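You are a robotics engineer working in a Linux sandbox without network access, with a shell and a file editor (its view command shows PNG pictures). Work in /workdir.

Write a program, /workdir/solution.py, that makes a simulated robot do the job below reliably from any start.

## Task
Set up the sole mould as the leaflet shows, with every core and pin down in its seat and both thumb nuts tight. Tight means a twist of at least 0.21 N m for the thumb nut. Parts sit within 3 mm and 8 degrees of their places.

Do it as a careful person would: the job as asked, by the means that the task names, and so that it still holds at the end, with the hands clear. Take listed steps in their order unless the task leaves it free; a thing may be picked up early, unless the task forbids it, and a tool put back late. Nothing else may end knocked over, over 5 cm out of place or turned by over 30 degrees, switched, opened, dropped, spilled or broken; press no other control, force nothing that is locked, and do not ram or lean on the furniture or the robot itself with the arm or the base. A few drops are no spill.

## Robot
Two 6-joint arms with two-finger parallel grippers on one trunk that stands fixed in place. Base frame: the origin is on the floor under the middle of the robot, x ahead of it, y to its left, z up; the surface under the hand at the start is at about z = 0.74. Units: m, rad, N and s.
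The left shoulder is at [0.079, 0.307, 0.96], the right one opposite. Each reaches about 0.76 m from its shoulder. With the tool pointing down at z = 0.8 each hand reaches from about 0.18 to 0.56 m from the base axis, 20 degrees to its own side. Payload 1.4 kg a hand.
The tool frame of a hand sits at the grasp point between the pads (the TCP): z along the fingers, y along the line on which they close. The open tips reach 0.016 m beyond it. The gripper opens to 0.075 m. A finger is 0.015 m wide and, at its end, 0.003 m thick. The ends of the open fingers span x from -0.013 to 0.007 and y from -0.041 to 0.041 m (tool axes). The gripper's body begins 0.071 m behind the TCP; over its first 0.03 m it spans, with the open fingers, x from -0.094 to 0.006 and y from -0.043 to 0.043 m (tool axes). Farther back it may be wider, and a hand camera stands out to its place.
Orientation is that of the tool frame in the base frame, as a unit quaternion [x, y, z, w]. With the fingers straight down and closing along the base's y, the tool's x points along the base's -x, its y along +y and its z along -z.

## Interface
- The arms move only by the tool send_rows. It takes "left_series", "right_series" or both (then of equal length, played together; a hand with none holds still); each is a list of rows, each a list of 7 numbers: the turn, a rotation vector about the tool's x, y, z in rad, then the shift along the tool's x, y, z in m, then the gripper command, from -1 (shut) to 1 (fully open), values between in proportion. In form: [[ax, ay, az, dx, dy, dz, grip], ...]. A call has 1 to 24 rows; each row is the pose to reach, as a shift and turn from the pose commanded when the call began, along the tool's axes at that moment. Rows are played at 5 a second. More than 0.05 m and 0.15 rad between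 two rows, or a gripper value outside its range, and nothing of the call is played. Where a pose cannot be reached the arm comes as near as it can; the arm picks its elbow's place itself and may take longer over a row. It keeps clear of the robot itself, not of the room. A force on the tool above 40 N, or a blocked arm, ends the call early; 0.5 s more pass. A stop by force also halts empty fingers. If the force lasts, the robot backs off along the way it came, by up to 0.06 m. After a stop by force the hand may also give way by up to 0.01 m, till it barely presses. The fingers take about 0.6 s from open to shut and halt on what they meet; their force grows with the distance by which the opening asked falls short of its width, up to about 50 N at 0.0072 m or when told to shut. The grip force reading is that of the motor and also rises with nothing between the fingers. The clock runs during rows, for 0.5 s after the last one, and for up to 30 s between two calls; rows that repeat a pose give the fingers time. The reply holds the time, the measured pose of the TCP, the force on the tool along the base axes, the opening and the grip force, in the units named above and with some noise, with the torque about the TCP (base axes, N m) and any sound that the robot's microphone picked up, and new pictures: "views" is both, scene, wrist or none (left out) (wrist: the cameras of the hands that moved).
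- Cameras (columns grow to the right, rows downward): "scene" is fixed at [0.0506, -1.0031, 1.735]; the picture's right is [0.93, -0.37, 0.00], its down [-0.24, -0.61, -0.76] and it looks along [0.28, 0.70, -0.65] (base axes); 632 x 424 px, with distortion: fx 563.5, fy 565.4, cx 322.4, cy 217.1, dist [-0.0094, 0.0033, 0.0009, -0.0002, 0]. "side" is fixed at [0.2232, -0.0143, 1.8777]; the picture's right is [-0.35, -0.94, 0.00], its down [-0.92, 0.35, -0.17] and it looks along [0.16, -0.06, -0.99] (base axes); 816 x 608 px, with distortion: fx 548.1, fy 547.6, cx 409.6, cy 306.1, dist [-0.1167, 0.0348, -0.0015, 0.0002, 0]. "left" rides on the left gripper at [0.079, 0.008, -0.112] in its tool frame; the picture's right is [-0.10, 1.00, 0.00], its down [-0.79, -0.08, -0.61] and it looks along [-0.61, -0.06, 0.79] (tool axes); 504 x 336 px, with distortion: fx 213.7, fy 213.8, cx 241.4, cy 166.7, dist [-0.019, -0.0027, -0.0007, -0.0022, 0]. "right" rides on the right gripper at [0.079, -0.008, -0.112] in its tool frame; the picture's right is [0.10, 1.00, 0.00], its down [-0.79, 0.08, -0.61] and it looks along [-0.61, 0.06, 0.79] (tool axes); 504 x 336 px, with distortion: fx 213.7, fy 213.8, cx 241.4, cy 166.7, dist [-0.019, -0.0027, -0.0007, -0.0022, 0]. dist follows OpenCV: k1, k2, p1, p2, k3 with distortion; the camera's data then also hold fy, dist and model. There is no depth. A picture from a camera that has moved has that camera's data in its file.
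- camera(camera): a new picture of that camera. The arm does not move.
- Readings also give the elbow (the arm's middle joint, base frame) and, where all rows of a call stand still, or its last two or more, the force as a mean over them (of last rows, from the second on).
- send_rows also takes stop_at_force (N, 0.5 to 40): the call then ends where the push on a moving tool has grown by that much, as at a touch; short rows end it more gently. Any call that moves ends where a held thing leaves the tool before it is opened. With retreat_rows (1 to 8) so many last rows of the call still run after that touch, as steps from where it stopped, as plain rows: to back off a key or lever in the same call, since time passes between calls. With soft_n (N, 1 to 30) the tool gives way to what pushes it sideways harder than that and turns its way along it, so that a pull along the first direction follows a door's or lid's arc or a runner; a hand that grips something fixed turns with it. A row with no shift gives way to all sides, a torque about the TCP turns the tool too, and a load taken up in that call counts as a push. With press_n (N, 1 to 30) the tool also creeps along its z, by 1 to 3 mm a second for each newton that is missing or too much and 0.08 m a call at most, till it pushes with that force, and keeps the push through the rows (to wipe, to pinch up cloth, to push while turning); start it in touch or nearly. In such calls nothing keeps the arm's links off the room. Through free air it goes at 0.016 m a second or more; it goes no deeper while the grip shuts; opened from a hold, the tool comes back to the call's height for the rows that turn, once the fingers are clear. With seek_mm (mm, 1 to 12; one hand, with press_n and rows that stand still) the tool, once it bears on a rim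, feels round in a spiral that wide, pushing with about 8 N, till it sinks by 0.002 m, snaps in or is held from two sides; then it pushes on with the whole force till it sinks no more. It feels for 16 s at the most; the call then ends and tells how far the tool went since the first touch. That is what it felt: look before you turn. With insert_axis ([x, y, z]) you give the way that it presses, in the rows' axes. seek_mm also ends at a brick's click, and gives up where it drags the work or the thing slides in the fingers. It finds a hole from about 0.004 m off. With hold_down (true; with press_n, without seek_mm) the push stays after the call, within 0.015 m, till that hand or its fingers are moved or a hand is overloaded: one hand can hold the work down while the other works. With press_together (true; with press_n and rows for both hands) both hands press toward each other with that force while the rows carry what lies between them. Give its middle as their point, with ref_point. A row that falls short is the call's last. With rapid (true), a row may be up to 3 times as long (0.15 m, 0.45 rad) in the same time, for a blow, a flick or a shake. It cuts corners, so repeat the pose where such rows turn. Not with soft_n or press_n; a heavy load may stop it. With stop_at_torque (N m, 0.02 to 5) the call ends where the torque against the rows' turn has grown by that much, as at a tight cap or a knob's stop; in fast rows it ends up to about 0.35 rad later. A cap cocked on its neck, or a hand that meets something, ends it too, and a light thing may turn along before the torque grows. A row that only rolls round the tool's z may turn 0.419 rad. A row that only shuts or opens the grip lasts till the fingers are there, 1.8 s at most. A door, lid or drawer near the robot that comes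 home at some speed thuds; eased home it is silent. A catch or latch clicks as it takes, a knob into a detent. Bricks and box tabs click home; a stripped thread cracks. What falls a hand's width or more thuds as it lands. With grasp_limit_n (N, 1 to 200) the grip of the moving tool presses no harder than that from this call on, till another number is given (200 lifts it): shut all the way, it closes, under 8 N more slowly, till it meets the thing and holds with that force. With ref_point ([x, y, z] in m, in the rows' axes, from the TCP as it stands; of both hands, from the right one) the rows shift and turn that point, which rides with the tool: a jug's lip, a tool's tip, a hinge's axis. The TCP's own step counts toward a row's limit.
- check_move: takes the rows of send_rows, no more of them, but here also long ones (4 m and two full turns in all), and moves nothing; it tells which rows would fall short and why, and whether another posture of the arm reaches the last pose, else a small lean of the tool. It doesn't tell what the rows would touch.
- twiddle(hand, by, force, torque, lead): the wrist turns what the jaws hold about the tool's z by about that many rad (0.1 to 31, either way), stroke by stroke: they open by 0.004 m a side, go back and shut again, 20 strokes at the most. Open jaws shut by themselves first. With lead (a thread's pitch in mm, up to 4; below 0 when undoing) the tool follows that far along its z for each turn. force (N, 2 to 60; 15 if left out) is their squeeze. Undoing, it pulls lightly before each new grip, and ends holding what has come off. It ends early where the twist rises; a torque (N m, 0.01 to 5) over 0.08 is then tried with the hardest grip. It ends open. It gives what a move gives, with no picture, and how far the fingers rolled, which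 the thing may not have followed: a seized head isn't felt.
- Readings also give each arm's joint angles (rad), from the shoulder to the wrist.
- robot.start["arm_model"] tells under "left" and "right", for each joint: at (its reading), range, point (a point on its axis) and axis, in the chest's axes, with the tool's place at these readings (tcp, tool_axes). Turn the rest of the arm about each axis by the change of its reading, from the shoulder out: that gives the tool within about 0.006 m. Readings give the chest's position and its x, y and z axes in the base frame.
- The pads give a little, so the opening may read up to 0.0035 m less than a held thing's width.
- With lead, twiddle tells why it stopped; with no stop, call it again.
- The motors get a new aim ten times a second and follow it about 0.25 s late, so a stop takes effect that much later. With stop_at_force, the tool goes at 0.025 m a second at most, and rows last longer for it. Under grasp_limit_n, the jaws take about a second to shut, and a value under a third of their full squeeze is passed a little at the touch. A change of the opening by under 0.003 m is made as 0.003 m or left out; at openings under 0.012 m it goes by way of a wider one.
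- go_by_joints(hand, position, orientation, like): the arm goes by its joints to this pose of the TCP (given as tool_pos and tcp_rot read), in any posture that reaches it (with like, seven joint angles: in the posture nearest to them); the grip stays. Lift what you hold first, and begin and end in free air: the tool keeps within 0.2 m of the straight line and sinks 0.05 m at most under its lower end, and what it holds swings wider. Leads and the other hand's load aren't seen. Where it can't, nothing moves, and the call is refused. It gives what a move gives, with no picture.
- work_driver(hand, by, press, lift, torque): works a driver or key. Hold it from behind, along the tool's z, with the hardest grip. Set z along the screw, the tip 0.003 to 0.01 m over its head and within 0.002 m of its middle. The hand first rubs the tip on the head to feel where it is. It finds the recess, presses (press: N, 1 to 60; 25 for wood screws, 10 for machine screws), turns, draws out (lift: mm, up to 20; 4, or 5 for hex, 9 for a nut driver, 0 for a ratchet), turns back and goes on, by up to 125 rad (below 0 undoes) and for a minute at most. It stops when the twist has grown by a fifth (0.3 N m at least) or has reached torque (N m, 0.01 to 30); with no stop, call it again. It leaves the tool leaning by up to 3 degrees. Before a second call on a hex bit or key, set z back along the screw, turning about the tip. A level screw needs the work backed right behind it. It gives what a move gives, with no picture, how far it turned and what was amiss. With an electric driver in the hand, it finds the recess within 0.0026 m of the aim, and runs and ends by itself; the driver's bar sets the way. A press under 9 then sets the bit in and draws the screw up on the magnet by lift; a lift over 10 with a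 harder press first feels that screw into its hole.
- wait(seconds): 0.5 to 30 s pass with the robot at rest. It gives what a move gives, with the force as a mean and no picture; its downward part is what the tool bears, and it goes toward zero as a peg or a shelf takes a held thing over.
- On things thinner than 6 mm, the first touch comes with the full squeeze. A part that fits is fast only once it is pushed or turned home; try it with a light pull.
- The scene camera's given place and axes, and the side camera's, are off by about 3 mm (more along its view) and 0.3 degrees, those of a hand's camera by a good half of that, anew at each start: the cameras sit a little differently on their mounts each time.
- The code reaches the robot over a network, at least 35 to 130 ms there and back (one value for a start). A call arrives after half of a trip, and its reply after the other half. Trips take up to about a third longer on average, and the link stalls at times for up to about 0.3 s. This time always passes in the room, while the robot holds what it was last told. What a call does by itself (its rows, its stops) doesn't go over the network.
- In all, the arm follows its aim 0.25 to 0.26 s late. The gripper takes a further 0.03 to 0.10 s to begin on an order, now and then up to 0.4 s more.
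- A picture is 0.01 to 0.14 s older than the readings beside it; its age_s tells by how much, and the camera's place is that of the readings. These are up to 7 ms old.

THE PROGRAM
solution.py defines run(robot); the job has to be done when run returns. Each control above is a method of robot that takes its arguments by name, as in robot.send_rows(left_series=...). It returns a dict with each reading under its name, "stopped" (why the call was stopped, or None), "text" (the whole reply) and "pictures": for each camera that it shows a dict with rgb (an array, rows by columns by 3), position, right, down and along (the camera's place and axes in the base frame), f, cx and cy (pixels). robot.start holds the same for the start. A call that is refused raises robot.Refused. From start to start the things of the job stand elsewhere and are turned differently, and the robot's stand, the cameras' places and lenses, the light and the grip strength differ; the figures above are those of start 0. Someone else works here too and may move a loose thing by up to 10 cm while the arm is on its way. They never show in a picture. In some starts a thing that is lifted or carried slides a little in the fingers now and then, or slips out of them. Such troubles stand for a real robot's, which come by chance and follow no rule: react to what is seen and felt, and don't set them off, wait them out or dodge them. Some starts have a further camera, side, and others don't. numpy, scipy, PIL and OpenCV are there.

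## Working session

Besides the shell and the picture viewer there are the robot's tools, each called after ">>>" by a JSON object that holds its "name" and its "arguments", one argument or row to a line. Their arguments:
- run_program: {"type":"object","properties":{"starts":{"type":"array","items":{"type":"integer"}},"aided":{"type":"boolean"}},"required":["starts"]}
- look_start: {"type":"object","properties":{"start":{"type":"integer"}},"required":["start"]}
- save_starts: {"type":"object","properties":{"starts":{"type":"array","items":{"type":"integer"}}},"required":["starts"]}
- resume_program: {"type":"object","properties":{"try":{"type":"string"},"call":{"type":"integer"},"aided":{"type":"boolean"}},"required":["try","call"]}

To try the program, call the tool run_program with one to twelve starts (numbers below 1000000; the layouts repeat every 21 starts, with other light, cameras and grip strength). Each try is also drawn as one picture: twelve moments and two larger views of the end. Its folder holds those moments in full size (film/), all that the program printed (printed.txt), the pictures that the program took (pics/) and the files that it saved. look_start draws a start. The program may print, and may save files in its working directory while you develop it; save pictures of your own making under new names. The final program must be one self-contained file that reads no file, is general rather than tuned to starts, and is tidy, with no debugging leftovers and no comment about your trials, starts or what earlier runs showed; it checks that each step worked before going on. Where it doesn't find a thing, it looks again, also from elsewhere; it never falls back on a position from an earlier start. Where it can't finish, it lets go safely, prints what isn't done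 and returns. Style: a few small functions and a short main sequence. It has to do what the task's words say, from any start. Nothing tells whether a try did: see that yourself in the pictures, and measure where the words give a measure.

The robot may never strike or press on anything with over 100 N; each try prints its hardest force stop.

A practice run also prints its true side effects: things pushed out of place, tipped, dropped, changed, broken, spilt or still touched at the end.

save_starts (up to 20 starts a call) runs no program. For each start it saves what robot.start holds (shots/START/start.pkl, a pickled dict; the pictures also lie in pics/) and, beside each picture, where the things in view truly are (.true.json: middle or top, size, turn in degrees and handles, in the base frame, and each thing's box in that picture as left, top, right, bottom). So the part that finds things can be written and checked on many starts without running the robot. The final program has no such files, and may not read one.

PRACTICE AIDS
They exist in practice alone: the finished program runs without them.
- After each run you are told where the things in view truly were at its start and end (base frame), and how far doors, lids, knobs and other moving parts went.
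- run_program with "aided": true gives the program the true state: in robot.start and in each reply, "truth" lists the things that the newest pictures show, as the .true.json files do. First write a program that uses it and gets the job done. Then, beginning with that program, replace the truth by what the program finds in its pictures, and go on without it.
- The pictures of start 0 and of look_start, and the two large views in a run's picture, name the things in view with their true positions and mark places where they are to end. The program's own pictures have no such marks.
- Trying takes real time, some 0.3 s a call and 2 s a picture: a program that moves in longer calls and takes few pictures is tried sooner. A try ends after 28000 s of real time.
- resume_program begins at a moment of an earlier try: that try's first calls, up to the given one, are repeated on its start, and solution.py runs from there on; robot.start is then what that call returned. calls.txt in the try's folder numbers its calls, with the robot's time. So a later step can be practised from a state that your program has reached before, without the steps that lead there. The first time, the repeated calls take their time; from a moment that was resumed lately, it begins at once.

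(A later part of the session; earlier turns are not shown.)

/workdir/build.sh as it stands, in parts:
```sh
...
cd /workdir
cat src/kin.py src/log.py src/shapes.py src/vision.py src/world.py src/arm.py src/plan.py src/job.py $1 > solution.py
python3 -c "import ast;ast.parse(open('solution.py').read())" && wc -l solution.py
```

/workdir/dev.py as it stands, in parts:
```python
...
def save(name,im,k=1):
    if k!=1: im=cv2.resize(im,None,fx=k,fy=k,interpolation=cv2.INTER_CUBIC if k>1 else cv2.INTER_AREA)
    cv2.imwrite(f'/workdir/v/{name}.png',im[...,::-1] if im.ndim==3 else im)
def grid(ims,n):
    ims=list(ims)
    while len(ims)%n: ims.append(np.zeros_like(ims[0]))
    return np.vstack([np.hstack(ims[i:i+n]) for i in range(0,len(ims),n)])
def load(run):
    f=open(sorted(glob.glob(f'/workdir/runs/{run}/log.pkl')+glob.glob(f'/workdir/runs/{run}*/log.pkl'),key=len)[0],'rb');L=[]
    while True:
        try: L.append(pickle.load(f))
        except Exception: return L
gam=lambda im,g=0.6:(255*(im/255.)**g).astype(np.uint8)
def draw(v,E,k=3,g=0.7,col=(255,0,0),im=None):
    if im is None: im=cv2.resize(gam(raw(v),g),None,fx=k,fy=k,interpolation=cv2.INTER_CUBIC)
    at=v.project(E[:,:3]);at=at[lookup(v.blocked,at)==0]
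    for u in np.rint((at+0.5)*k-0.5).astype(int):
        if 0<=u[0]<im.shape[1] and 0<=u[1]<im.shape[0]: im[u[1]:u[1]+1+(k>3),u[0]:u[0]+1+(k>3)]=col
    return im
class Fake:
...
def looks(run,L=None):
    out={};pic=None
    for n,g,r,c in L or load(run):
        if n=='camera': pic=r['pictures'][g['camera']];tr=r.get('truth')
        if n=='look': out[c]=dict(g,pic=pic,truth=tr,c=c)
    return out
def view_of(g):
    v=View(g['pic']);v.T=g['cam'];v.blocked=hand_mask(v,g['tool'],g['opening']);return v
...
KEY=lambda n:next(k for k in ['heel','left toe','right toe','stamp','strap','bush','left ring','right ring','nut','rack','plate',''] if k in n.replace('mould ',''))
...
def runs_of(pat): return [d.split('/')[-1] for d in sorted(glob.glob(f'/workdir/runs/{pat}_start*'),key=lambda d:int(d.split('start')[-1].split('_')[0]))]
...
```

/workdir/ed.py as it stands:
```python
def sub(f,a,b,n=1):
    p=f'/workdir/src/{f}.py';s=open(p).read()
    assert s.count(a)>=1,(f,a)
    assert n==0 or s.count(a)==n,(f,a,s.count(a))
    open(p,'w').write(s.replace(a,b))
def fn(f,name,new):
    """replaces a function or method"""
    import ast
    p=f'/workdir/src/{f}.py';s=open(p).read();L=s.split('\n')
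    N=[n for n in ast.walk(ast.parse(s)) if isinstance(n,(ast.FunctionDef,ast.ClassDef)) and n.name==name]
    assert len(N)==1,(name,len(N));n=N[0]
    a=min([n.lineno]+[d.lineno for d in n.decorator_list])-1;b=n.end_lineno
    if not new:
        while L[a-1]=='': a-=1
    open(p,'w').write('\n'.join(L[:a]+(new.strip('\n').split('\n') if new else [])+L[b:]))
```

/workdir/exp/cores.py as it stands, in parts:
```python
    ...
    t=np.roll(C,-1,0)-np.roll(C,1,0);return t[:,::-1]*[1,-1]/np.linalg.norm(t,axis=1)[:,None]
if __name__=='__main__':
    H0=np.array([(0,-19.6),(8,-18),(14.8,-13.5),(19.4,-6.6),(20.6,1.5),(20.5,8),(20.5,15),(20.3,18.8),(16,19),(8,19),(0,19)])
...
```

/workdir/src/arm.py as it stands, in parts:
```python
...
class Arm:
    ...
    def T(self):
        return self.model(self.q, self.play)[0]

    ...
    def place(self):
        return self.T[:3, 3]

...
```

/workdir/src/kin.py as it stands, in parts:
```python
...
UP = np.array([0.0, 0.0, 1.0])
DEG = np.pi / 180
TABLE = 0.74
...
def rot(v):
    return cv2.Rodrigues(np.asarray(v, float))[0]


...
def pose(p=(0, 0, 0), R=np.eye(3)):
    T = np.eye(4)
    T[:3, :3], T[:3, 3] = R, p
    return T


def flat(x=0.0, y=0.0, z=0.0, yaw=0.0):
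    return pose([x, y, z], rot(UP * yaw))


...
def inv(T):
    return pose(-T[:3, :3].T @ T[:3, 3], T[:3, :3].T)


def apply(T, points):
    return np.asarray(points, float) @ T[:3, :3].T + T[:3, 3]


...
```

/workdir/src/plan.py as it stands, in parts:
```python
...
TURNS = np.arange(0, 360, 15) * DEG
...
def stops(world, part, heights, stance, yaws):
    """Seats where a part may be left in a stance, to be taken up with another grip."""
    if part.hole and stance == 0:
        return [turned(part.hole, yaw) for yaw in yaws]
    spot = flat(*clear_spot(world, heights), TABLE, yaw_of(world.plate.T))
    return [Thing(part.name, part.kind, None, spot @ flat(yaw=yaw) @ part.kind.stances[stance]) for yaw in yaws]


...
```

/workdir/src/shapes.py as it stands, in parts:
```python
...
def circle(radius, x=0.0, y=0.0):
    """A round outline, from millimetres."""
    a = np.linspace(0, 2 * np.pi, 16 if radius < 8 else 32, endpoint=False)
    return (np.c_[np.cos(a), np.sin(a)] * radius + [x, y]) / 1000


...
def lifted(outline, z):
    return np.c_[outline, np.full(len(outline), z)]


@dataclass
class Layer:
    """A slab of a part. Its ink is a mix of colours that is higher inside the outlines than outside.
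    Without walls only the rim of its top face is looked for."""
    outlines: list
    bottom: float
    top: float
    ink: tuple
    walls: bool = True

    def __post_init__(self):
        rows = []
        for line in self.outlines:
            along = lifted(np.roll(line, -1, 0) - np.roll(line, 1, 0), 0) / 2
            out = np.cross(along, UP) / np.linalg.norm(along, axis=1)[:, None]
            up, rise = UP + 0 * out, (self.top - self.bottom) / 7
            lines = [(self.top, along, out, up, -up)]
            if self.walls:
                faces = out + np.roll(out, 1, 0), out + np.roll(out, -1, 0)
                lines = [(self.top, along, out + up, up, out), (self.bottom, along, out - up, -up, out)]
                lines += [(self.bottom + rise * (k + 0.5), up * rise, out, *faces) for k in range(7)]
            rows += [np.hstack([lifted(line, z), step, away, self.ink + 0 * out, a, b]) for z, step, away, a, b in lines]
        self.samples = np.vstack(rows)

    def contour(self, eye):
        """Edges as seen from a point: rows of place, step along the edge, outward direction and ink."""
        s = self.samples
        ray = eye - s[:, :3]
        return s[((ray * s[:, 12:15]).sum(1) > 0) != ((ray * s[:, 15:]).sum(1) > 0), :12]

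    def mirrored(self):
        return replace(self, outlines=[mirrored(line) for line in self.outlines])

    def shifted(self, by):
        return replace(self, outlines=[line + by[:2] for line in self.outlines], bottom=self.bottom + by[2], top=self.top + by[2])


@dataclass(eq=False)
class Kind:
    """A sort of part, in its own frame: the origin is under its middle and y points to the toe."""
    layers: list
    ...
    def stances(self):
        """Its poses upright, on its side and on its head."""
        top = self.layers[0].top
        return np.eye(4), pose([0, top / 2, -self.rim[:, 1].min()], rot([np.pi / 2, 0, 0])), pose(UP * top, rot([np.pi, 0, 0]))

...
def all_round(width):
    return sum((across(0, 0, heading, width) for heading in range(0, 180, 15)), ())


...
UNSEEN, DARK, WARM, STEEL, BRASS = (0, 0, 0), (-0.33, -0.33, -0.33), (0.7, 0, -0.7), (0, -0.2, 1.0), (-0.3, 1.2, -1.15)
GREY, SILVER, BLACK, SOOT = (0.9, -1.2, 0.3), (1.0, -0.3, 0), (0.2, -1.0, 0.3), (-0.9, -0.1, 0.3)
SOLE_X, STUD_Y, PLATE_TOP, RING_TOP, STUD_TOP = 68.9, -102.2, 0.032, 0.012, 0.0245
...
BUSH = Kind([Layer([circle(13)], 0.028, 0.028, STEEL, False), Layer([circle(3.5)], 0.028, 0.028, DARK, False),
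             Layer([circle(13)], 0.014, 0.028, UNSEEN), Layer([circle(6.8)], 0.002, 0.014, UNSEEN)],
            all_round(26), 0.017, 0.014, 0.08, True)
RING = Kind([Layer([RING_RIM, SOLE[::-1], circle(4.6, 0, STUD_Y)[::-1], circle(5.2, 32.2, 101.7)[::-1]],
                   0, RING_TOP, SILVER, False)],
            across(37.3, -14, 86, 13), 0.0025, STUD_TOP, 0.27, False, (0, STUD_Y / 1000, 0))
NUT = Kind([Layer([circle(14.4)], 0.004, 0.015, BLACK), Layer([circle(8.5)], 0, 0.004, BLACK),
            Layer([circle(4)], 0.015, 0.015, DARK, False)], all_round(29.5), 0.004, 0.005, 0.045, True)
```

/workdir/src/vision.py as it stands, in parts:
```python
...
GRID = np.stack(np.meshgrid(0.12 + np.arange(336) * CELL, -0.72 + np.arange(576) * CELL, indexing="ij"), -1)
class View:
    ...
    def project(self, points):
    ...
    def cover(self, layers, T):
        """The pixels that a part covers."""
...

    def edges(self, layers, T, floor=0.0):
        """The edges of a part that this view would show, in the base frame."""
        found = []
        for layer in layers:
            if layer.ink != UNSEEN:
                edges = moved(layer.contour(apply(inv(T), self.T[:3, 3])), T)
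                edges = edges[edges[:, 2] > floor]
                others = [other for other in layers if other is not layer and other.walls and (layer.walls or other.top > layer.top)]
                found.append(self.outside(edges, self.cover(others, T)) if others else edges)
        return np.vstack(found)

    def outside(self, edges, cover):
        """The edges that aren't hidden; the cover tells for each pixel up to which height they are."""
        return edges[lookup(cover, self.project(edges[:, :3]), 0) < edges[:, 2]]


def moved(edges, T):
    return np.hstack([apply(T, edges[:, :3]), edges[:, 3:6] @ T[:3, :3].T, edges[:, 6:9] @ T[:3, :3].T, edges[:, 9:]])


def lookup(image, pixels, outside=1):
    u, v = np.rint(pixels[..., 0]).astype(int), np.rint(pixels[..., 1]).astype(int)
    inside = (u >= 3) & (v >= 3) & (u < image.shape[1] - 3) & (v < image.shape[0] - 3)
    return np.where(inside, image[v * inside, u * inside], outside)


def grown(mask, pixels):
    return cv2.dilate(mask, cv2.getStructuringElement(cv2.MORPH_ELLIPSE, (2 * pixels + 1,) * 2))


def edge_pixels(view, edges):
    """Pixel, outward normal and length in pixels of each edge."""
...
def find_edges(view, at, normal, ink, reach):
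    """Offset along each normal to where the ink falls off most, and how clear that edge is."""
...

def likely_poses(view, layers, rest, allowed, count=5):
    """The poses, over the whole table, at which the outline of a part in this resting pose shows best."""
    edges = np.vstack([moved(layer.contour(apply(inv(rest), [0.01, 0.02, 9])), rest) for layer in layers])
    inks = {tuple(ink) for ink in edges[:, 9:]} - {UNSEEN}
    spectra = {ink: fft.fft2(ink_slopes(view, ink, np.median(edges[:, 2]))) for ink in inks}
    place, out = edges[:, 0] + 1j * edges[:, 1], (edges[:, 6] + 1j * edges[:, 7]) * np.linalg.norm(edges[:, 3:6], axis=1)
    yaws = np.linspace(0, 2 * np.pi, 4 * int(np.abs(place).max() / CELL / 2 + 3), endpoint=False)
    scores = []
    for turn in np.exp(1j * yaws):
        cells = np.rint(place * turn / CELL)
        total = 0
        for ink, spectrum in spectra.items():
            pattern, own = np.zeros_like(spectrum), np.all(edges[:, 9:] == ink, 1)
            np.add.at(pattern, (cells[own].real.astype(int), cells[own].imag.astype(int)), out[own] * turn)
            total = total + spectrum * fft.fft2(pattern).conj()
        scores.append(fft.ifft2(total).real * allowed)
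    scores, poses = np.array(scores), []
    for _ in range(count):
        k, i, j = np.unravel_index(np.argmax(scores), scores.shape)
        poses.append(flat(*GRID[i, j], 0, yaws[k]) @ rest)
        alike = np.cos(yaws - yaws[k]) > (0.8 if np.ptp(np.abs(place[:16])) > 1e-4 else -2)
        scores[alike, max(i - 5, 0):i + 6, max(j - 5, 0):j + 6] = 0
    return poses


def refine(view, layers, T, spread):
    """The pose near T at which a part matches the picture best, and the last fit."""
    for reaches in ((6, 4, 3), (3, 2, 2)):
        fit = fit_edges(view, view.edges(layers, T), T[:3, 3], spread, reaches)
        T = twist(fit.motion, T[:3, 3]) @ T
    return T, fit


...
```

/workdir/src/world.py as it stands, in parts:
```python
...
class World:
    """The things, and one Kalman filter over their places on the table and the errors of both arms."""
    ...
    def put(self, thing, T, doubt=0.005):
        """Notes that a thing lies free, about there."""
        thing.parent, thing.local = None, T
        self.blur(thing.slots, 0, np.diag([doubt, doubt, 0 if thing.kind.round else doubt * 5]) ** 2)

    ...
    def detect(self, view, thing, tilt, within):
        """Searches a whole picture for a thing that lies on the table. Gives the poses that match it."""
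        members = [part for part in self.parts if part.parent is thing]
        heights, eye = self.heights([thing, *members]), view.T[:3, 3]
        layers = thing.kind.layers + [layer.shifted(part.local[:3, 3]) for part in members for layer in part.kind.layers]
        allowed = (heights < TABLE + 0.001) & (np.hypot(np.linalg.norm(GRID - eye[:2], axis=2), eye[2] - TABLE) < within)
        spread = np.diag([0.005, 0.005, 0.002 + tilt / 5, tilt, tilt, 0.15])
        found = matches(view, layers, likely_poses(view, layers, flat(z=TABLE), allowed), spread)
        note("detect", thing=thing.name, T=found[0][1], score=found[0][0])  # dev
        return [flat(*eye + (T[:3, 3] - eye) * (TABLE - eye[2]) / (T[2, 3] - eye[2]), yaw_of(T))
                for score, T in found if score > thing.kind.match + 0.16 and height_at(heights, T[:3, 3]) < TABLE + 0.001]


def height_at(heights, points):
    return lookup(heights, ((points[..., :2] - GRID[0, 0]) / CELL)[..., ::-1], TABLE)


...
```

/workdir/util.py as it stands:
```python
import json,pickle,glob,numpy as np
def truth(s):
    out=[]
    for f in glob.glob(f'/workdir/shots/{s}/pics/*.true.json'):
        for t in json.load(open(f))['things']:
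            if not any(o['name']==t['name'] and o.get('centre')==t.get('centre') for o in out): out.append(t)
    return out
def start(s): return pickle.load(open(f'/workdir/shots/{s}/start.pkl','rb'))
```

```bash
cd /workdir; python3 - <<'E'
exec(open('dev.py').read())
D=[]
for run in runs_of('014'):
    L=load(run); LK=looks(run,L)
    c0=max(c for n,g,r,c in L if n=='camera' and g['camera'] in('scene','side'))
    fixed=[(g['camera'],r['pictures'][g['camera']],r['truth']) for n,g,r,c in L if n=='camera' and g['camera'] in('scene','side') and c>c0-3]
    D.append(dict(run=run,fixed=fixed,start=L[0][2],looks=[g for c,g in LK.items() if c>c0]))
pickle.dump(D,open('exp/drops.pkl','wb'))
print([len(d['looks']) for d in D])
for o in D[0]['looks'][1]['truth']: print(o)
crops={k:[] for k in('stamp','strap','bush','nut')}
for d in D:
    best={}
    for g in d['looks']:
        v=view_of(g)
        for o in g['truth']:
            k=KEY(o['name'])
            if k in crops and 'centre' in o and o.get('tilt',0)>5:
                p=np.array(o['centre']);at=v.project(p);dist=np.linalg.norm(p-v.T[:3,3])
                if lookup(grown(v.blocked,15),at)==0 and 40<at[0]<464 and 40<at[1]<296:
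                    key=(k,tuple(np.round(p,2)))
                    best.setdefault(key,[]).append((dist,g['c'],g['pic']['rgb'],at,o['tilt']))
    for (k,_),l in best.items():
        l.sort(key=lambda x:x[:2])
        for dist,c,rgb,at,t in l[:1 if k in('strap','stamp') else 2]:
            im=cv2.resize(cv2.getRectSubPix(gam(rgb,0.8),(64,64),tuple(map(float,at))),None,fx=2,fy=2,interpolation=cv2.INTER_CUBIC)
            cv2.putText(im,f'{t}',(2,12),0,0.4,(255,255,0),1);crops[k].append(im)
save('drops',grid(sum(crops.values(),[]),10))
E
```

```text
[24, 23, 24, 21, 24, 22, 27, 24]
{'name': 'heel core', 'centre': [0.394, 0.298, 0.75], 'size': [0.041, 0.038, 0.021], 'yaw': -113.0, 'tilt': 0, 'foot_top_z': [0.74, 0.761]}
{'name': 'left toe core', 'centre': [0.573, 0.394, 0.749], 'size': [0.055, 0.054, 0.019], 'yaw': -110.0, 'tilt': 0, 'foot_top_z': [0.74, 0.759]}
{'name': 'size stamp', 'centre': [0.579, -0.01, 0.787], 'size': [0.017, 0.017, 0.029], 'yaw': -84.0, 'tilt': 0, 'foot_top_z': [0.772, 0.801]}
{'name': 'strap pin', 'centre': [0.576, -0.336, 0.746], 'size': [0.012, 0.012, 0.03], 'yaw': -29.0, 'tilt': 90, 'foot_top_z': [0.74, 0.752]}
{'name': 'strap pin', 'centre': [0.564, -0.023, 0.787], 'size': [0.012, 0.012, 0.03], 'yaw': -83.0, 'tilt': 0, 'foot_top_z': [0.772, 0.802]}
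{'name': 'left mould ring', 'centre': [0.469, 0.168, 0.749], 'size': [0.102, 0.234, 0.018], 'yaw': -100.0, 'tilt': 0, 'foot_top_z': [0.74, 0.758]}
{'name': 'heel core', 'centre': [0.461, 0.294, 0.75], 'size': [0.041, 0.038, 0.021], 'yaw': -86.0, 'tilt': 0, 'foot_top_z': [0.74, 0.761]}
{'name': 'right toe core', 'centre': [0.563, 0.312, 0.749], 'size': [0.055, 0.054, 0.019], 'yaw': -101.0, 'tilt': 0, 'foot_top_z': [0.74, 0.759]}
{'name': 'size stamp', 'centre': [0.482, -0.53, 0.749], 'size': [0.017, 0.017, 0.029], 'yaw': 162.0, 'tilt': 90, 'foot_top_z': [0.74, 0.757]}
{'name': 'strap pin', 'centre': [0.621, -0.37, 0.746], 'size': [0.012, 0.012, 0.03], 'yaw': 164.0, 'tilt': 90, 'foot_top_z': [0.74, 0.752]}
{'name': 'strap pin', 'centre': [0.591, -0.453, 0.775], 'size': [0.012, 0.012, 0.03], 'yaw': -111.0, 'tilt': 0, 'foot_top_z': [0.76, 0.79]}
{'name': 'right mould ring', 'centre': [0.558, -0.253, 0.749], 'size': [0.103, 0.234, 0.018], 'yaw': -97.0, 'tilt': 0, 'foot_top_z': [0.74, 0.758]}
{'name': 'sprue bush', 'centre': [0.619, -0.459, 0.768], 'size': [0.026, 0.026, 0.028], 'yaw': -138.0, 'tilt': 41, 'foot_top_z': [0.748, 0.789]}
{'name': 'thumb nut', 'centre': [0.687, 0.301, 0.747], 'size': [0.03, 0.03, 0.015], 'yaw': -11.0, 'tilt': 0, 'foot_top_z': [0.74, 0.755]}
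{'name': 'thumb nut', 'centre': [0.783, 0.235, 0.747], 'size': [0.03, 0.03, 0.015], 'yaw': -55.0, 'tilt': 0, 'foot_top_z': [0.74, 0.755]}
{'name': 'pin rack', 'centre': [0.559, -0.436, 0.75], 'size': [0.074, 0.17, 0.02], 'yaw': -115.0, 'tilt': 0, 'foot_top_z': [0.74, 0.76]}
```

View /workdir/v/drops.png

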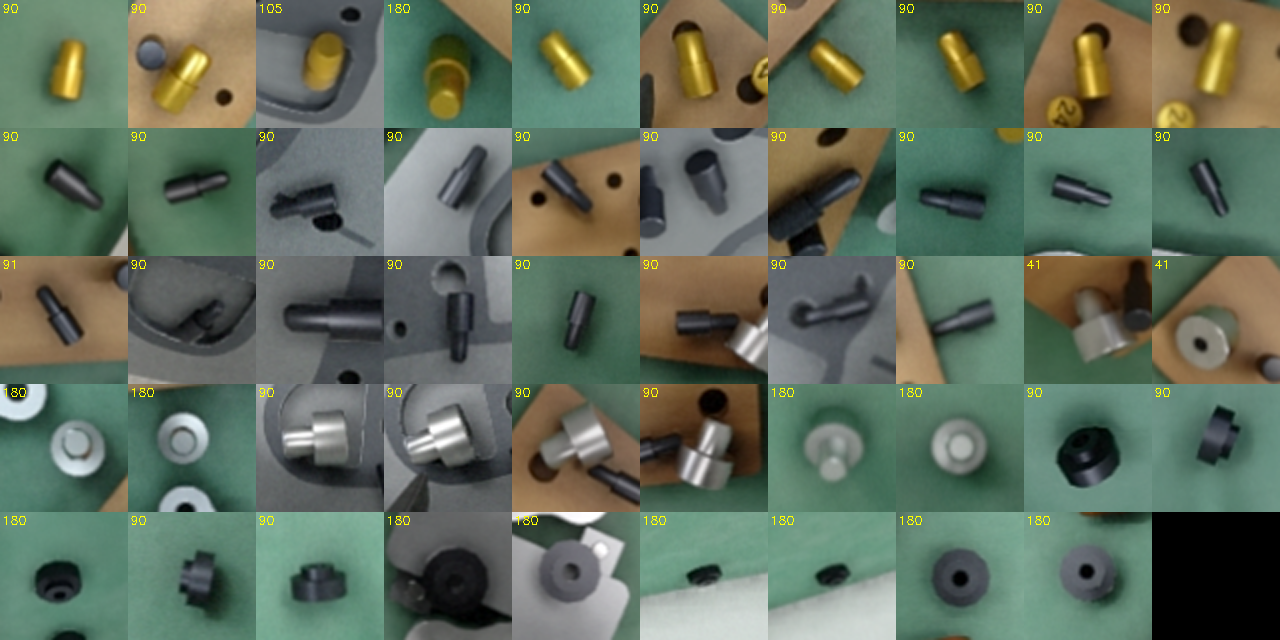

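```bash
cd /workdir; python3 - <<'E'
from ed import *
sub('shapes','''    Without walls only the rim of its top face is looked for."""''','''    Without walls only the rim of its top face is looked for. Shiny walls mirror the floor while they stand upright."""''')
sub('shapes','''    walls: bool = True
''','''    walls: bool = True
    shiny: bool = False
''')
sub('shapes',"lines = [(self.top, along, out, up, -up)]","lines = [(self.top, along, out, up if self.top else -up, 0 * up)]")
fn('shapes','stances','''
    def tilted(self, tilt):
        """Its pose on a floor, tilted so far from upright. Where its shank is in the way, that sticks in a hole."""
        head, R = self.layers[0], rot([tilt, 0, 0])
        lowest = min((lifted(head.outlines[0], z) @ R[2]).min() for z in (head.bottom, head.top))
        return pose([0, -R[1, 2] * head.top / 2, -lowest], R) if tilt else np.eye(4)
''')
sub('shapes',"Layer([circle(13)], 0.014, 0.028, UNSEEN), Layer([circle(6.8)], 0.002, 0.014, UNSEEN)]","Layer([circle(13)], 0.014, 0.028, STEEL, shiny=True), Layer([circle(6.8)], 0.001, 0.014, STEEL, shiny=True)]")
sub('shapes',"Layer([circle(4)], 0.015, 0.015, DARK, False)], all_round","Layer([circle(4)], 0.015, 0.015, DARK, False), Layer([circle(4)], 0, 0, DARK, False)],\n           all_round")
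sub('plan',"part.kind.stances[stance]","part.kind.tilted(stance * np.pi / 2)")
fn('vision','edges','''
    def edges(self, layers, T, floor=0.0):
        """The edges of a part that this view would show, in the base frame."""
        found = []
        for layer in layers:
            if layer.ink != UNSEEN and not (layer.shiny and T[2, 2] > 0.9):
                edges = moved(layer.contour(apply(inv(T), self.T[:3, 3])), T)
                edges = edges[edges[:, 2] > floor]
                others = [other for other in layers if other is not layer and other.walls and (layer.walls or other.top > layer.top > 0)]
                found.append(self.outside(edges, self.cover(others, T)) if others else edges)
        return np.vstack(found)
''')
sub('world',"0 if thing.kind.round else doubt * 5","0 if thing.kind.round and abs(T[2, 2]) > 0.9 else doubt * 5")
E
cat > exp/fallen.py <<'E'
exec(open('dev.py').read())
D=pickle.load(open('exp/drops.pkl','rb'))
def world_of(d,g):
    w=World(Fake(d['start']))
    for t in w.things:
        if t.name in g['things']: t.parent=None;t.local=g['things'][t.name]
        else: t.parent=t.local=None
    return w
def hyps(w,view,thing,within=0.45):
    heights,eye=w.heights([thing]),view.T[:3,3]
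    near=np.hypot(np.linalg.norm(GRID-eye[:2],axis=2),eye[2]-TABLE)<within
    spread=np.diag([0.005,0.005,0.002,0.004,0.004,0.15]);out=[]
    layers=thing.kind.layers
    for z in (TABLE,TABLE+0.02,TABLE+PLATE_TOP):
        allowed=near&(np.abs(heights-z)<0.002)
        if not allowed.any(): continue
        for tilt in (0,40,90,180):
            if tilt==40 and (thing.kind is not BUSH or z==TABLE): continue
            for T in likely_poses(view,layers,flat(z=z)@thing.kind.tilted(tilt*DEG),allowed):
                T,fit=refine(view,layers,T,spread)
                e=view.edges(layers,T);at,nrm,size=edge_pixels(view,e);off,clear=find_edges(view,at,nrm,e[:,9:],2)
                out.append(dict(z=z,tilt=tilt,T=T,share=fit.share,length=fit.length,whole=size.sum(),ok=abs(height_at(heights,T[:3,3])-z)<0.002,at=at,size=size,off=off,clear=clear))
    return out
def job(a):
    i,j=a;d=D[i];g=d['looks'][j];w=world_of(d,g);v=view_of(g);res={}
    for k in ('stamp','strap','bush','nut'):
        th=[t for t in w.parts if KEY(t.name)==k and not t.known]
        tr=[o for o in g['truth'] if KEY(o['name'])==k and np.linalg.norm(o['centre']-v.T[:3,3])<0.36 and lookup(grown(v.blocked,8),v.project(np.array(o['centre'])))==0]
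        if th and (tr or j%5==0): res[k]=hyps(w,v,th[0])
    return i,j,res
if __name__=='__main__' and 'go' in sys.argv:
    from multiprocessing import Pool
    cv2.setNumThreads(1)
    t=time.time()
    R=Pool(2).map(job,[(i,j) for i,d in enumerate(D) for j in range(len(d['looks'])) if (i+j)%2==0],1)
    pickle.dump(R,open('exp/hyps.pkl','wb'));print(time.time()-t)
E
OMP_NUM_THREADS=1 python3 exp/fallen.py go
```

```text
127.1786789894104
```

```bash
cd /workdir; cat > exp/fallen2.py <<'E'
__name__='x'
exec(open('exp/fallen.py').read())
R=pickle.load(open('exp/hyps.pkl','rb'))
CASES=[]
for i,j,res in R:
    d=D[i];g=d['looks'][j];v=view_of(g);w=world_of(d,g);eye=v.T[:3,3]
    known=np.zeros_like(v.blocked)
    for t in w.known():
        for l in t.kind.layers:
            cv2.polylines(known,[np.int32(v.project(apply(t.T,lifted(o,l.top)))*8) for o in l.outlines],True,1,3,shift=3)
    for k,H in res.items():
        tr=[o for o in g['truth'] if KEY(o['name'])==k]
        vis=[o for o in tr if np.linalg.norm(o['centre']-eye)<0.36 and lookup(grown(v.blocked,8),v.project(np.array(o['centre'])))==0 and not any(np.linalg.norm(t.place[:2]-o['centre'][:2])<0.01 for t in w.known() if KEY(t.name)==k) and abs(o['foot_top_z'][0]-0.746)>0.0015]
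        for h in H:
            p=apply(h['T'],MID[k]);o=min(tr,key=lambda o:np.linalg.norm(o['centre']-p),default=None)
            e=np.linalg.norm(o['centre']-p) if o else 9
            pix=min([np.linalg.norm(v.project(np.array(o['centre']))-v.project(p)) for o in tr],default=99)
            h['lab']='right' if e<0.009 and abs(o['tilt']-h['tilt'])<20 else 'near' if pix<10 else 'false'
            h['e']=e;h['o']=o;h['dist']=np.linalg.norm(p-eye)
            h['m']=(h['clear']>0.2)/(1+h['off']**4/0.4);h['free']=lookup(v.blocked,h['at'])==0;h['new']=lookup(known,h['at'])==0
        CASES.append(dict(i=i,j=j,k=k,H=[h for h in H if h['ok']],vis=vis,v=v))
def evaluate(f,thr,show=None):
    out={};ims=[]
    for c in CASES:
        H=[h for h in c['H'] if thr(h,c['k'])]
        h=max(H,key=f,default=None);lab=h['lab'] if h else 'miss' if c['vis'] else 'none'
        out.setdefault(c['k'],dict(right=0,near=0,false=0,miss=0,none=0))[lab]+=1
        if show and lab in show:
            v=c['v'];kind=next(KINDS[n] for n in KINDS if KEY(n)==c['k'])
            if h is None:
                h=max([h for h in c['H'] if h['lab']=='right'],key=f,default=None)
            im=draw(v,v.edges(kind.layers,h['T']),2) if h else cv2.resize(gam(raw(v),0.7),None,fx=2,fy=2)
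            at=v.project(apply(h['T'],MID[c['k']]) if h else np.array(c['vis'][0]['centre']))
            im=cv2.getRectSubPix(im,(128,128),tuple(map(float,at*2)))
            r=max([h for h in c['H'] if h['lab']=='right'],key=f,default=None)
            cv2.putText(im,f"{lab[:2]} {c['k'][:4]} "+(f"{h['tilt']} {(h['z']-TABLE)*1000:.0f} {h['share']:.2f}" if h else ''),(1,10),0,0.35,(255,255,0),1)
            cv2.putText(im,f"{c['i']},{c['j']} "+(f"r {r['tilt']} {(r['z']-TABLE)*1000:.0f} {r['share']:.2f}" if r else ''),(1,122),0,0.35,(255,255,0),1);ims.append(im)
    if ims: save('fal',grid(ims[:50],10))
    return out
E
python3 - <<'E'
exec(open('/workdir/exp/fallen2.py').read())
sc=lambda h:h['share']*min(1,h['length']/h['whole']/0.6)
sc2=lambda h:h['share']*min(1,(h['size']@(h['free']&h['new']))/h['whole']/0.6)
for name,f,t in [('share',sc,lambda h,k:sc(h)>0.74),('new',sc2,lambda h,k:sc2(h)>0.74),
    ('len',lambda h:(sc2(h)-0.5)*h['length'],lambda h,k:sc2(h)>0.74),
    ('len6',lambda h:(sc2(h)-0.6)*h['length'],lambda h,k:sc2(h)>0.74),
    ('clear',lambda h:h['size']@((h['m']*h['clear']*h['new']-0.4)*h['free']),lambda h,k:sc2(h)>0.7),
    ('len50',lambda h:(sc2(h)-0.5)*h['length'],lambda h,k:sc2(h)>0.74 and h['length']>45)]:
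    print(name,{k:list(v.values()) for k,v in evaluate(f,t,'near false miss').items()})
E
```

```text
share {'stamp': [42, 9, 2, 9, 4], 'strap': [42, 3, 15, 17, 2], 'bush': [15, 3, 0, 19, 12], 'nut': [6, 2, 0, 1, 15]}
new {'stamp': [42, 7, 2, 11, 4], 'strap': [46, 4, 2, 25, 2], 'bush': [14, 4, 0, 19, 12], 'nut': [6, 2, 0, 1, 15]}
len {'stamp': [44, 5, 2, 11, 4], 'strap': [46, 4, 2, 25, 2], 'bush': [15, 3, 0, 19, 12], 'nut': [6, 2, 0, 1, 15]}
len6 {'stamp': [44, 5, 2, 11, 4], 'strap': [47, 3, 2, 25, 2], 'bush': [15, 3, 0, 19, 12], 'nut': [6, 2, 0, 1, 15]}
clear {'stamp': [48, 4, 2, 8, 4], 'strap': [46, 5, 4, 22, 2], 'bush': [14, 6, 1, 16, 12], 'nut': [7, 1, 1, 1, 14]}
len50 {'stamp': [43, 5, 0, 13, 5], 'strap': [40, 5, 1, 30, 3], 'bush': [15, 3, 0, 19, 12], 'nut': [6, 2, 0, 1, 15]}
```

View /workdir/v/fal.png

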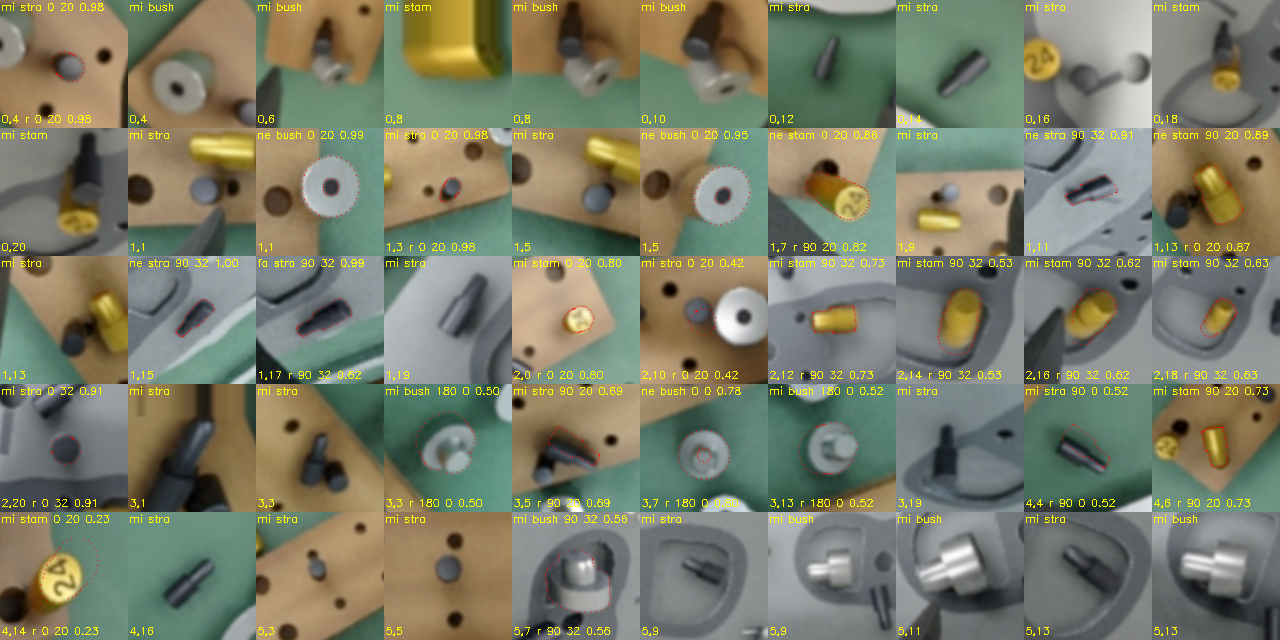

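```bash
cd /workdir; python3 - <<'E'
from ed import *
fn('shapes','Layer','''
@dataclass
class Layer:
    """A slab of a part. Its ink is a mix of colours that is higher inside the outlines than outside.
    Where its walls don't show while they stand upright, only the rim of its upper face is looked for."""
    outlines: list
    bottom: float
    top: float
    ink: tuple
    walls: bool = True

    def __post_init__(self):
        rims, rows, rise = [], [], (self.top - self.bottom) / 7
        for line in self.outlines:
            along = lifted(np.roll(line, -1, 0) - np.roll(line, 1, 0), 0) / 2
            out = np.cross(along, UP) / np.linalg.norm(along, axis=1)[:, None]
            up, ink, faces = UP + 0 * out, self.ink + 0 * out, (out + np.roll(out, 1, 0), out + np.roll(out, -1, 0))
            lines = [(self.top, along, out + up, up, out), (self.bottom, along, out - up, -up, out)]
            lines += [(self.bottom + rise * (k + 0.5), up * rise, out, *faces) for k in range(7)]
            rows += [np.hstack([lifted(line, z), step, away, ink, a, b]) for z, step, away, a, b in lines]
            rims.append(np.hstack([lifted(line, 0), along, out, ink]))
        self.rim, self.samples = np.vstack(rims), np.vstack(rows)

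    def upper(self, T):
        """The height, in the part's frame, of the face that points up."""
        return self.top if T[2, 2] > 0 else self.bottom

    def rim_only(self, T):
        return not self.walls and abs(T[2, 2]) > 0.9

    def contour(self, T, eye):
        """Edges at a pose, as seen from a point: rows of place, step along the edge, outward direction and ink."""
        if self.rim_only(T):
            return moved(self.rim, T @ pose(UP * self.upper(T)))
        s = self.samples
        ray = apply(inv(T), eye) - s[:, :3]
        return moved(s[((ray * s[:, 12:15]).sum(1) > 0) != ((ray * s[:, 15:]).sum(1) > 0), :12], T)

    def mirrored(self):
        return replace(self, outlines=[mirrored(line) for line in self.outlines])

    def shifted(self, by):
        return replace(self, outlines=[line + by[:2] for line in self.outlines], bottom=self.bottom + by[2], top=self.top + by[2])
''')
fn('vision','moved','')
sub('shapes','''@dataclass
class Layer:''','''def moved(edges, T):
    return np.hstack([apply(T, edges[:, :3]), edges[:, 3:6] @ T[:3, :3].T, edges[:, 6:9] @ T[:3, :3].T, edges[:, 9:]])


@dataclass
class Layer:''')
s=open('src/shapes.py').read()
a=s.index('BUSH = ');b=s.index('RING = Kind')
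s=s[:a]+'''BUSH = Kind([Layer([circle(13)], 0.014, 0.028, STEEL, False), Layer([circle(6.4)], 0.0005, 0.014, STEEL, False),
             Layer([circle(3.5)], 0.028, 0.028, DARK, False)], all_round(26), 0.017, 0.014, 0.08, True)
'''+s[b:]
a=s.index('NUT = ')
s=s[:a]+'''NUT = Kind([Layer([circle(14.4)], 0.004, 0.015, BLACK), Layer([circle(8.5)], 0, 0.004, BLACK),
            Layer([circle(4)], 0, 0.015, DARK, False)], all_round(29.5), 0.004, 0.005, 0.045, True)
'''
open('src/shapes.py','w').write(s)
fn('vision','edges','''
    def edges(self, layers, T, floor=0.0):
        """The edges of a part that this view would show, in the base frame."""
        found = []
        for layer in layers:
            if layer.ink != UNSEEN:
                edges = layer.contour(T, self.T[:3, 3])
                edges, others = edges[edges[:, 2] > floor], [other for other in layers if other is not layer]
                if layer.rim_only(T):
                    others = [other for other in others if (other.upper(T) - layer.upper(T)) * T[2, 2] > 0]
                found.append(self.outside(edges, self.cover(others, T)) if others else edges)
        return np.vstack(found)
''')
sub('vision',"edges = np.vstack([moved(layer.contour(apply(inv(rest), [0.01, 0.02, 9])), rest) for layer in layers])","edges = np.vstack([moved(layer.rim, flat(z=z + layer.top)) for layer in layers])")
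sub('vision','''def likely_poses(view, layers, rest, allowed, count=5):
    """The poses, over the whole table, at which the outline of a part in this resting pose shows best."""''','''def likely_poses(view, layers, z, allowed, count=5):
    """The poses, over the whole table, at which the outline of a part that stands at this height shows best."""''')
sub('vision',"flat(*GRID[i, j], 0, yaws[k]) @ rest)","flat(*GRID[i, j], z, yaws[k]))")
sub('world',"likely_poses(view, layers, flat(z=TABLE), allowed)","likely_poses(view, layers, TABLE, allowed)")
s=open('exp/fallen.py').read()
a=s.index('def hyps');b=s.index('def job')
s=s[:a]+'''def hyps(w,view,thing,within=0.45):
    heights,eye=w.heights([thing]),view.T[:3,3]
    near=np.hypot(np.linalg.norm(GRID-eye[:2],axis=2),eye[2]-TABLE)<within
    spread=np.diag([0.004,0.004,0.002,0.01,0.01,0.15]);out=[]
    kind=thing.kind;layers=kind.layers;head=layers[0]
    spot=Layer([head.outlines[0]*1.15],0,0,head.ink)
    for S in likely_poses(view,[spot],TABLE+0.025,near,30):
        ray=S[:3,3]-eye;cand=[]
        for z,tilt in product((TABLE,TABLE+0.02,TABLE+PLATE_TOP),(0,40,90,180)):
            if tilt==40 and (kind is not BUSH or z==TABLE): continue
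            for yaw in TURNS[::2] if tilt%180 else [0]:
                T=flat(z=z,yaw=yaw)@kind.tilted(tilt*DEG);mid=apply(T,UP*head.top*0.65)
                T=pose(eye+ray*(mid[2]-eye[2])/ray[2]-mid)@T
                if abs(height_at(heights,T[:3,3])-z)<0.002: cand.append((z,tilt,T))
        for z,tilt,T in cand:
            T,fit=refine(view,layers,T,spread)
            if fit.share>0.5:
                e=view.edges(layers,T);at,nrm,size=edge_pixels(view,e);off,clear=find_edges(view,at,nrm,e[:,9:],2)
                m=view.cover(layers,T)>0
                out.append(dict(z=z,tilt=tilt,T=T,share=fit.share,length=fit.length,whole=size.sum(),ok=True,at=at,size=size,off=off,clear=clear,rank=len({id(h['S']) for h in out}),S=S,col=np.median(view.rgb[m],0) if m.any() else np.zeros(3)))
    return out
'''+s[b:]
s=s.replace("D=pickle.load(open('exp/drops.pkl','rb'))","""D=pickle.load(open('exp/drops.pkl','rb'))
for d in D:
    for g in d['looks']:
        M=g['things']['plate']@inv(flat(0.579,-0.05,TABLE,-np.pi/2))
        g['truth']=[dict(o,centre=apply(M,o['centre'])) for o in g['truth'] if 'centre' in o]""").replace("(i+j)%2==0","(i+j)%4==0")
open('exp/fallen.py','w').write(s)
E
OMP_NUM_THREADS=1 timeout 570 python3 exp/fallen.py go
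cat > exp/fallen3.py <<'E'
exec(open('/workdir/exp/fallen2.py').read())
sc=lambda h:h['share']*min(1,h['length']/h['whole']/0.6)
sc2=lambda h:h['share']*min(1,(h['size']@(h['free']&h['new']))/h['whole']/0.6)
for name,f,t in [('share',sc,lambda h,k:sc(h)>0.74),('new',sc2,lambda h,k:sc2(h)>0.74),
    ('len',lambda h:(sc2(h)-0.5)*h['length'],lambda h,k:sc2(h)>0.74),
    ('len6',lambda h:(sc2(h)-0.6)*h['length'],lambda h,k:sc2(h)>0.74),
    ('clear',lambda h:h['size']@((h['m']*h['clear']*h['new']-0.4)*h['free']),lambda h,k:sc2(h)>0.7),
    ('len50',lambda h:(sc2(h)-0.6)*h['length'],lambda h,k:sc2(h)>0.74 and h['length']>32)]:
    print(name,{k:list(v.values()) for k,v in evaluate(f,t,'near false miss').items()})
E
python3 exp/fallen3.py
```

```text
203.44946789741516
share {'stamp': [23, 4, 2, 4, 2], 'strap': [30, 0, 6, 3, 2], 'bush': [5, 4, 0, 9, 7], 'nut': [3, 2, 0, 0, 7]}
new {'stamp': [23, 3, 2, 5, 2], 'strap': [31, 0, 2, 6, 2], 'bush': [5, 4, 0, 9, 7], 'nut': [3, 1, 0, 0, 8]}
len {'stamp': [25, 1, 2, 5, 2], 'strap': [31, 1, 1, 6, 2], 'bush': [5, 4, 0, 9, 7], 'nut': [3, 1, 0, 0, 8]}
len6 {'stamp': [24, 2, 2, 5, 2], 'strap': [32, 0, 1, 6, 2], 'bush': [5, 4, 0, 9, 7], 'nut': [3, 1, 0, 0, 8]}
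clear {'stamp': [24, 2, 2, 5, 2], 'strap': [30, 2, 2, 6, 1], 'bush': [6, 3, 0, 9, 7], 'nut': [4, 0, 1, 0, 7]}
len50 {'stamp': [24, 2, 1, 5, 3], 'strap': [30, 1, 1, 7, 2], 'bush': [5, 4, 0, 9, 7], 'nut': [3, 1, 0, 0, 8]}
```

View /workdir/v/fal.png

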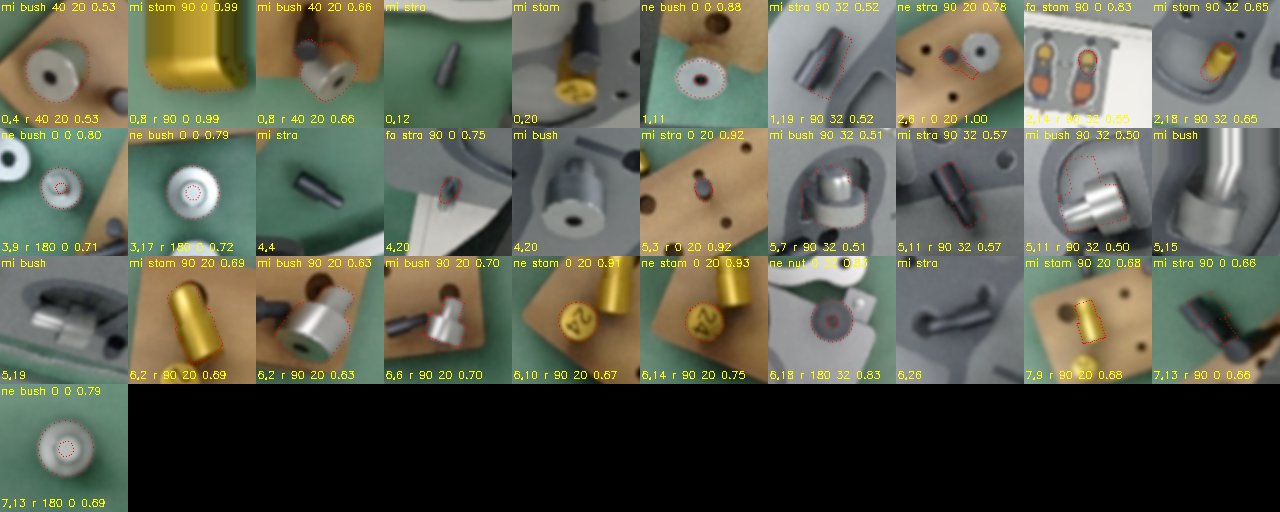

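```bash
cd /workdir; python3 - <<'E'
__name__='x'
exec(open('exp/fallen.py').read())
ims=[]
for d in D:
    for g in d['looks']:
        v=view_of(g)
        for o in g['truth']:
            if KEY(o['name'])=='bush' and o['tilt']>20:
                p=o['centre'];at=v.project(p);dist=np.linalg.norm(p-v.T[:3,3])
                if dist<0.33 and lookup(grown(v.blocked,12),at)==0 and 30<at[0]<470 and at[1]>30:
                    n=int(0.05/dist*214)
                    ims.append(cv2.resize(cv2.getRectSubPix(g['pic']['rgb'],(n,n),tuple(map(float,at))),(100,100),interpolation=cv2.INTER_CUBIC))
print(len(ims));save('b',grid(ims,12))
E
```

```text
45
```

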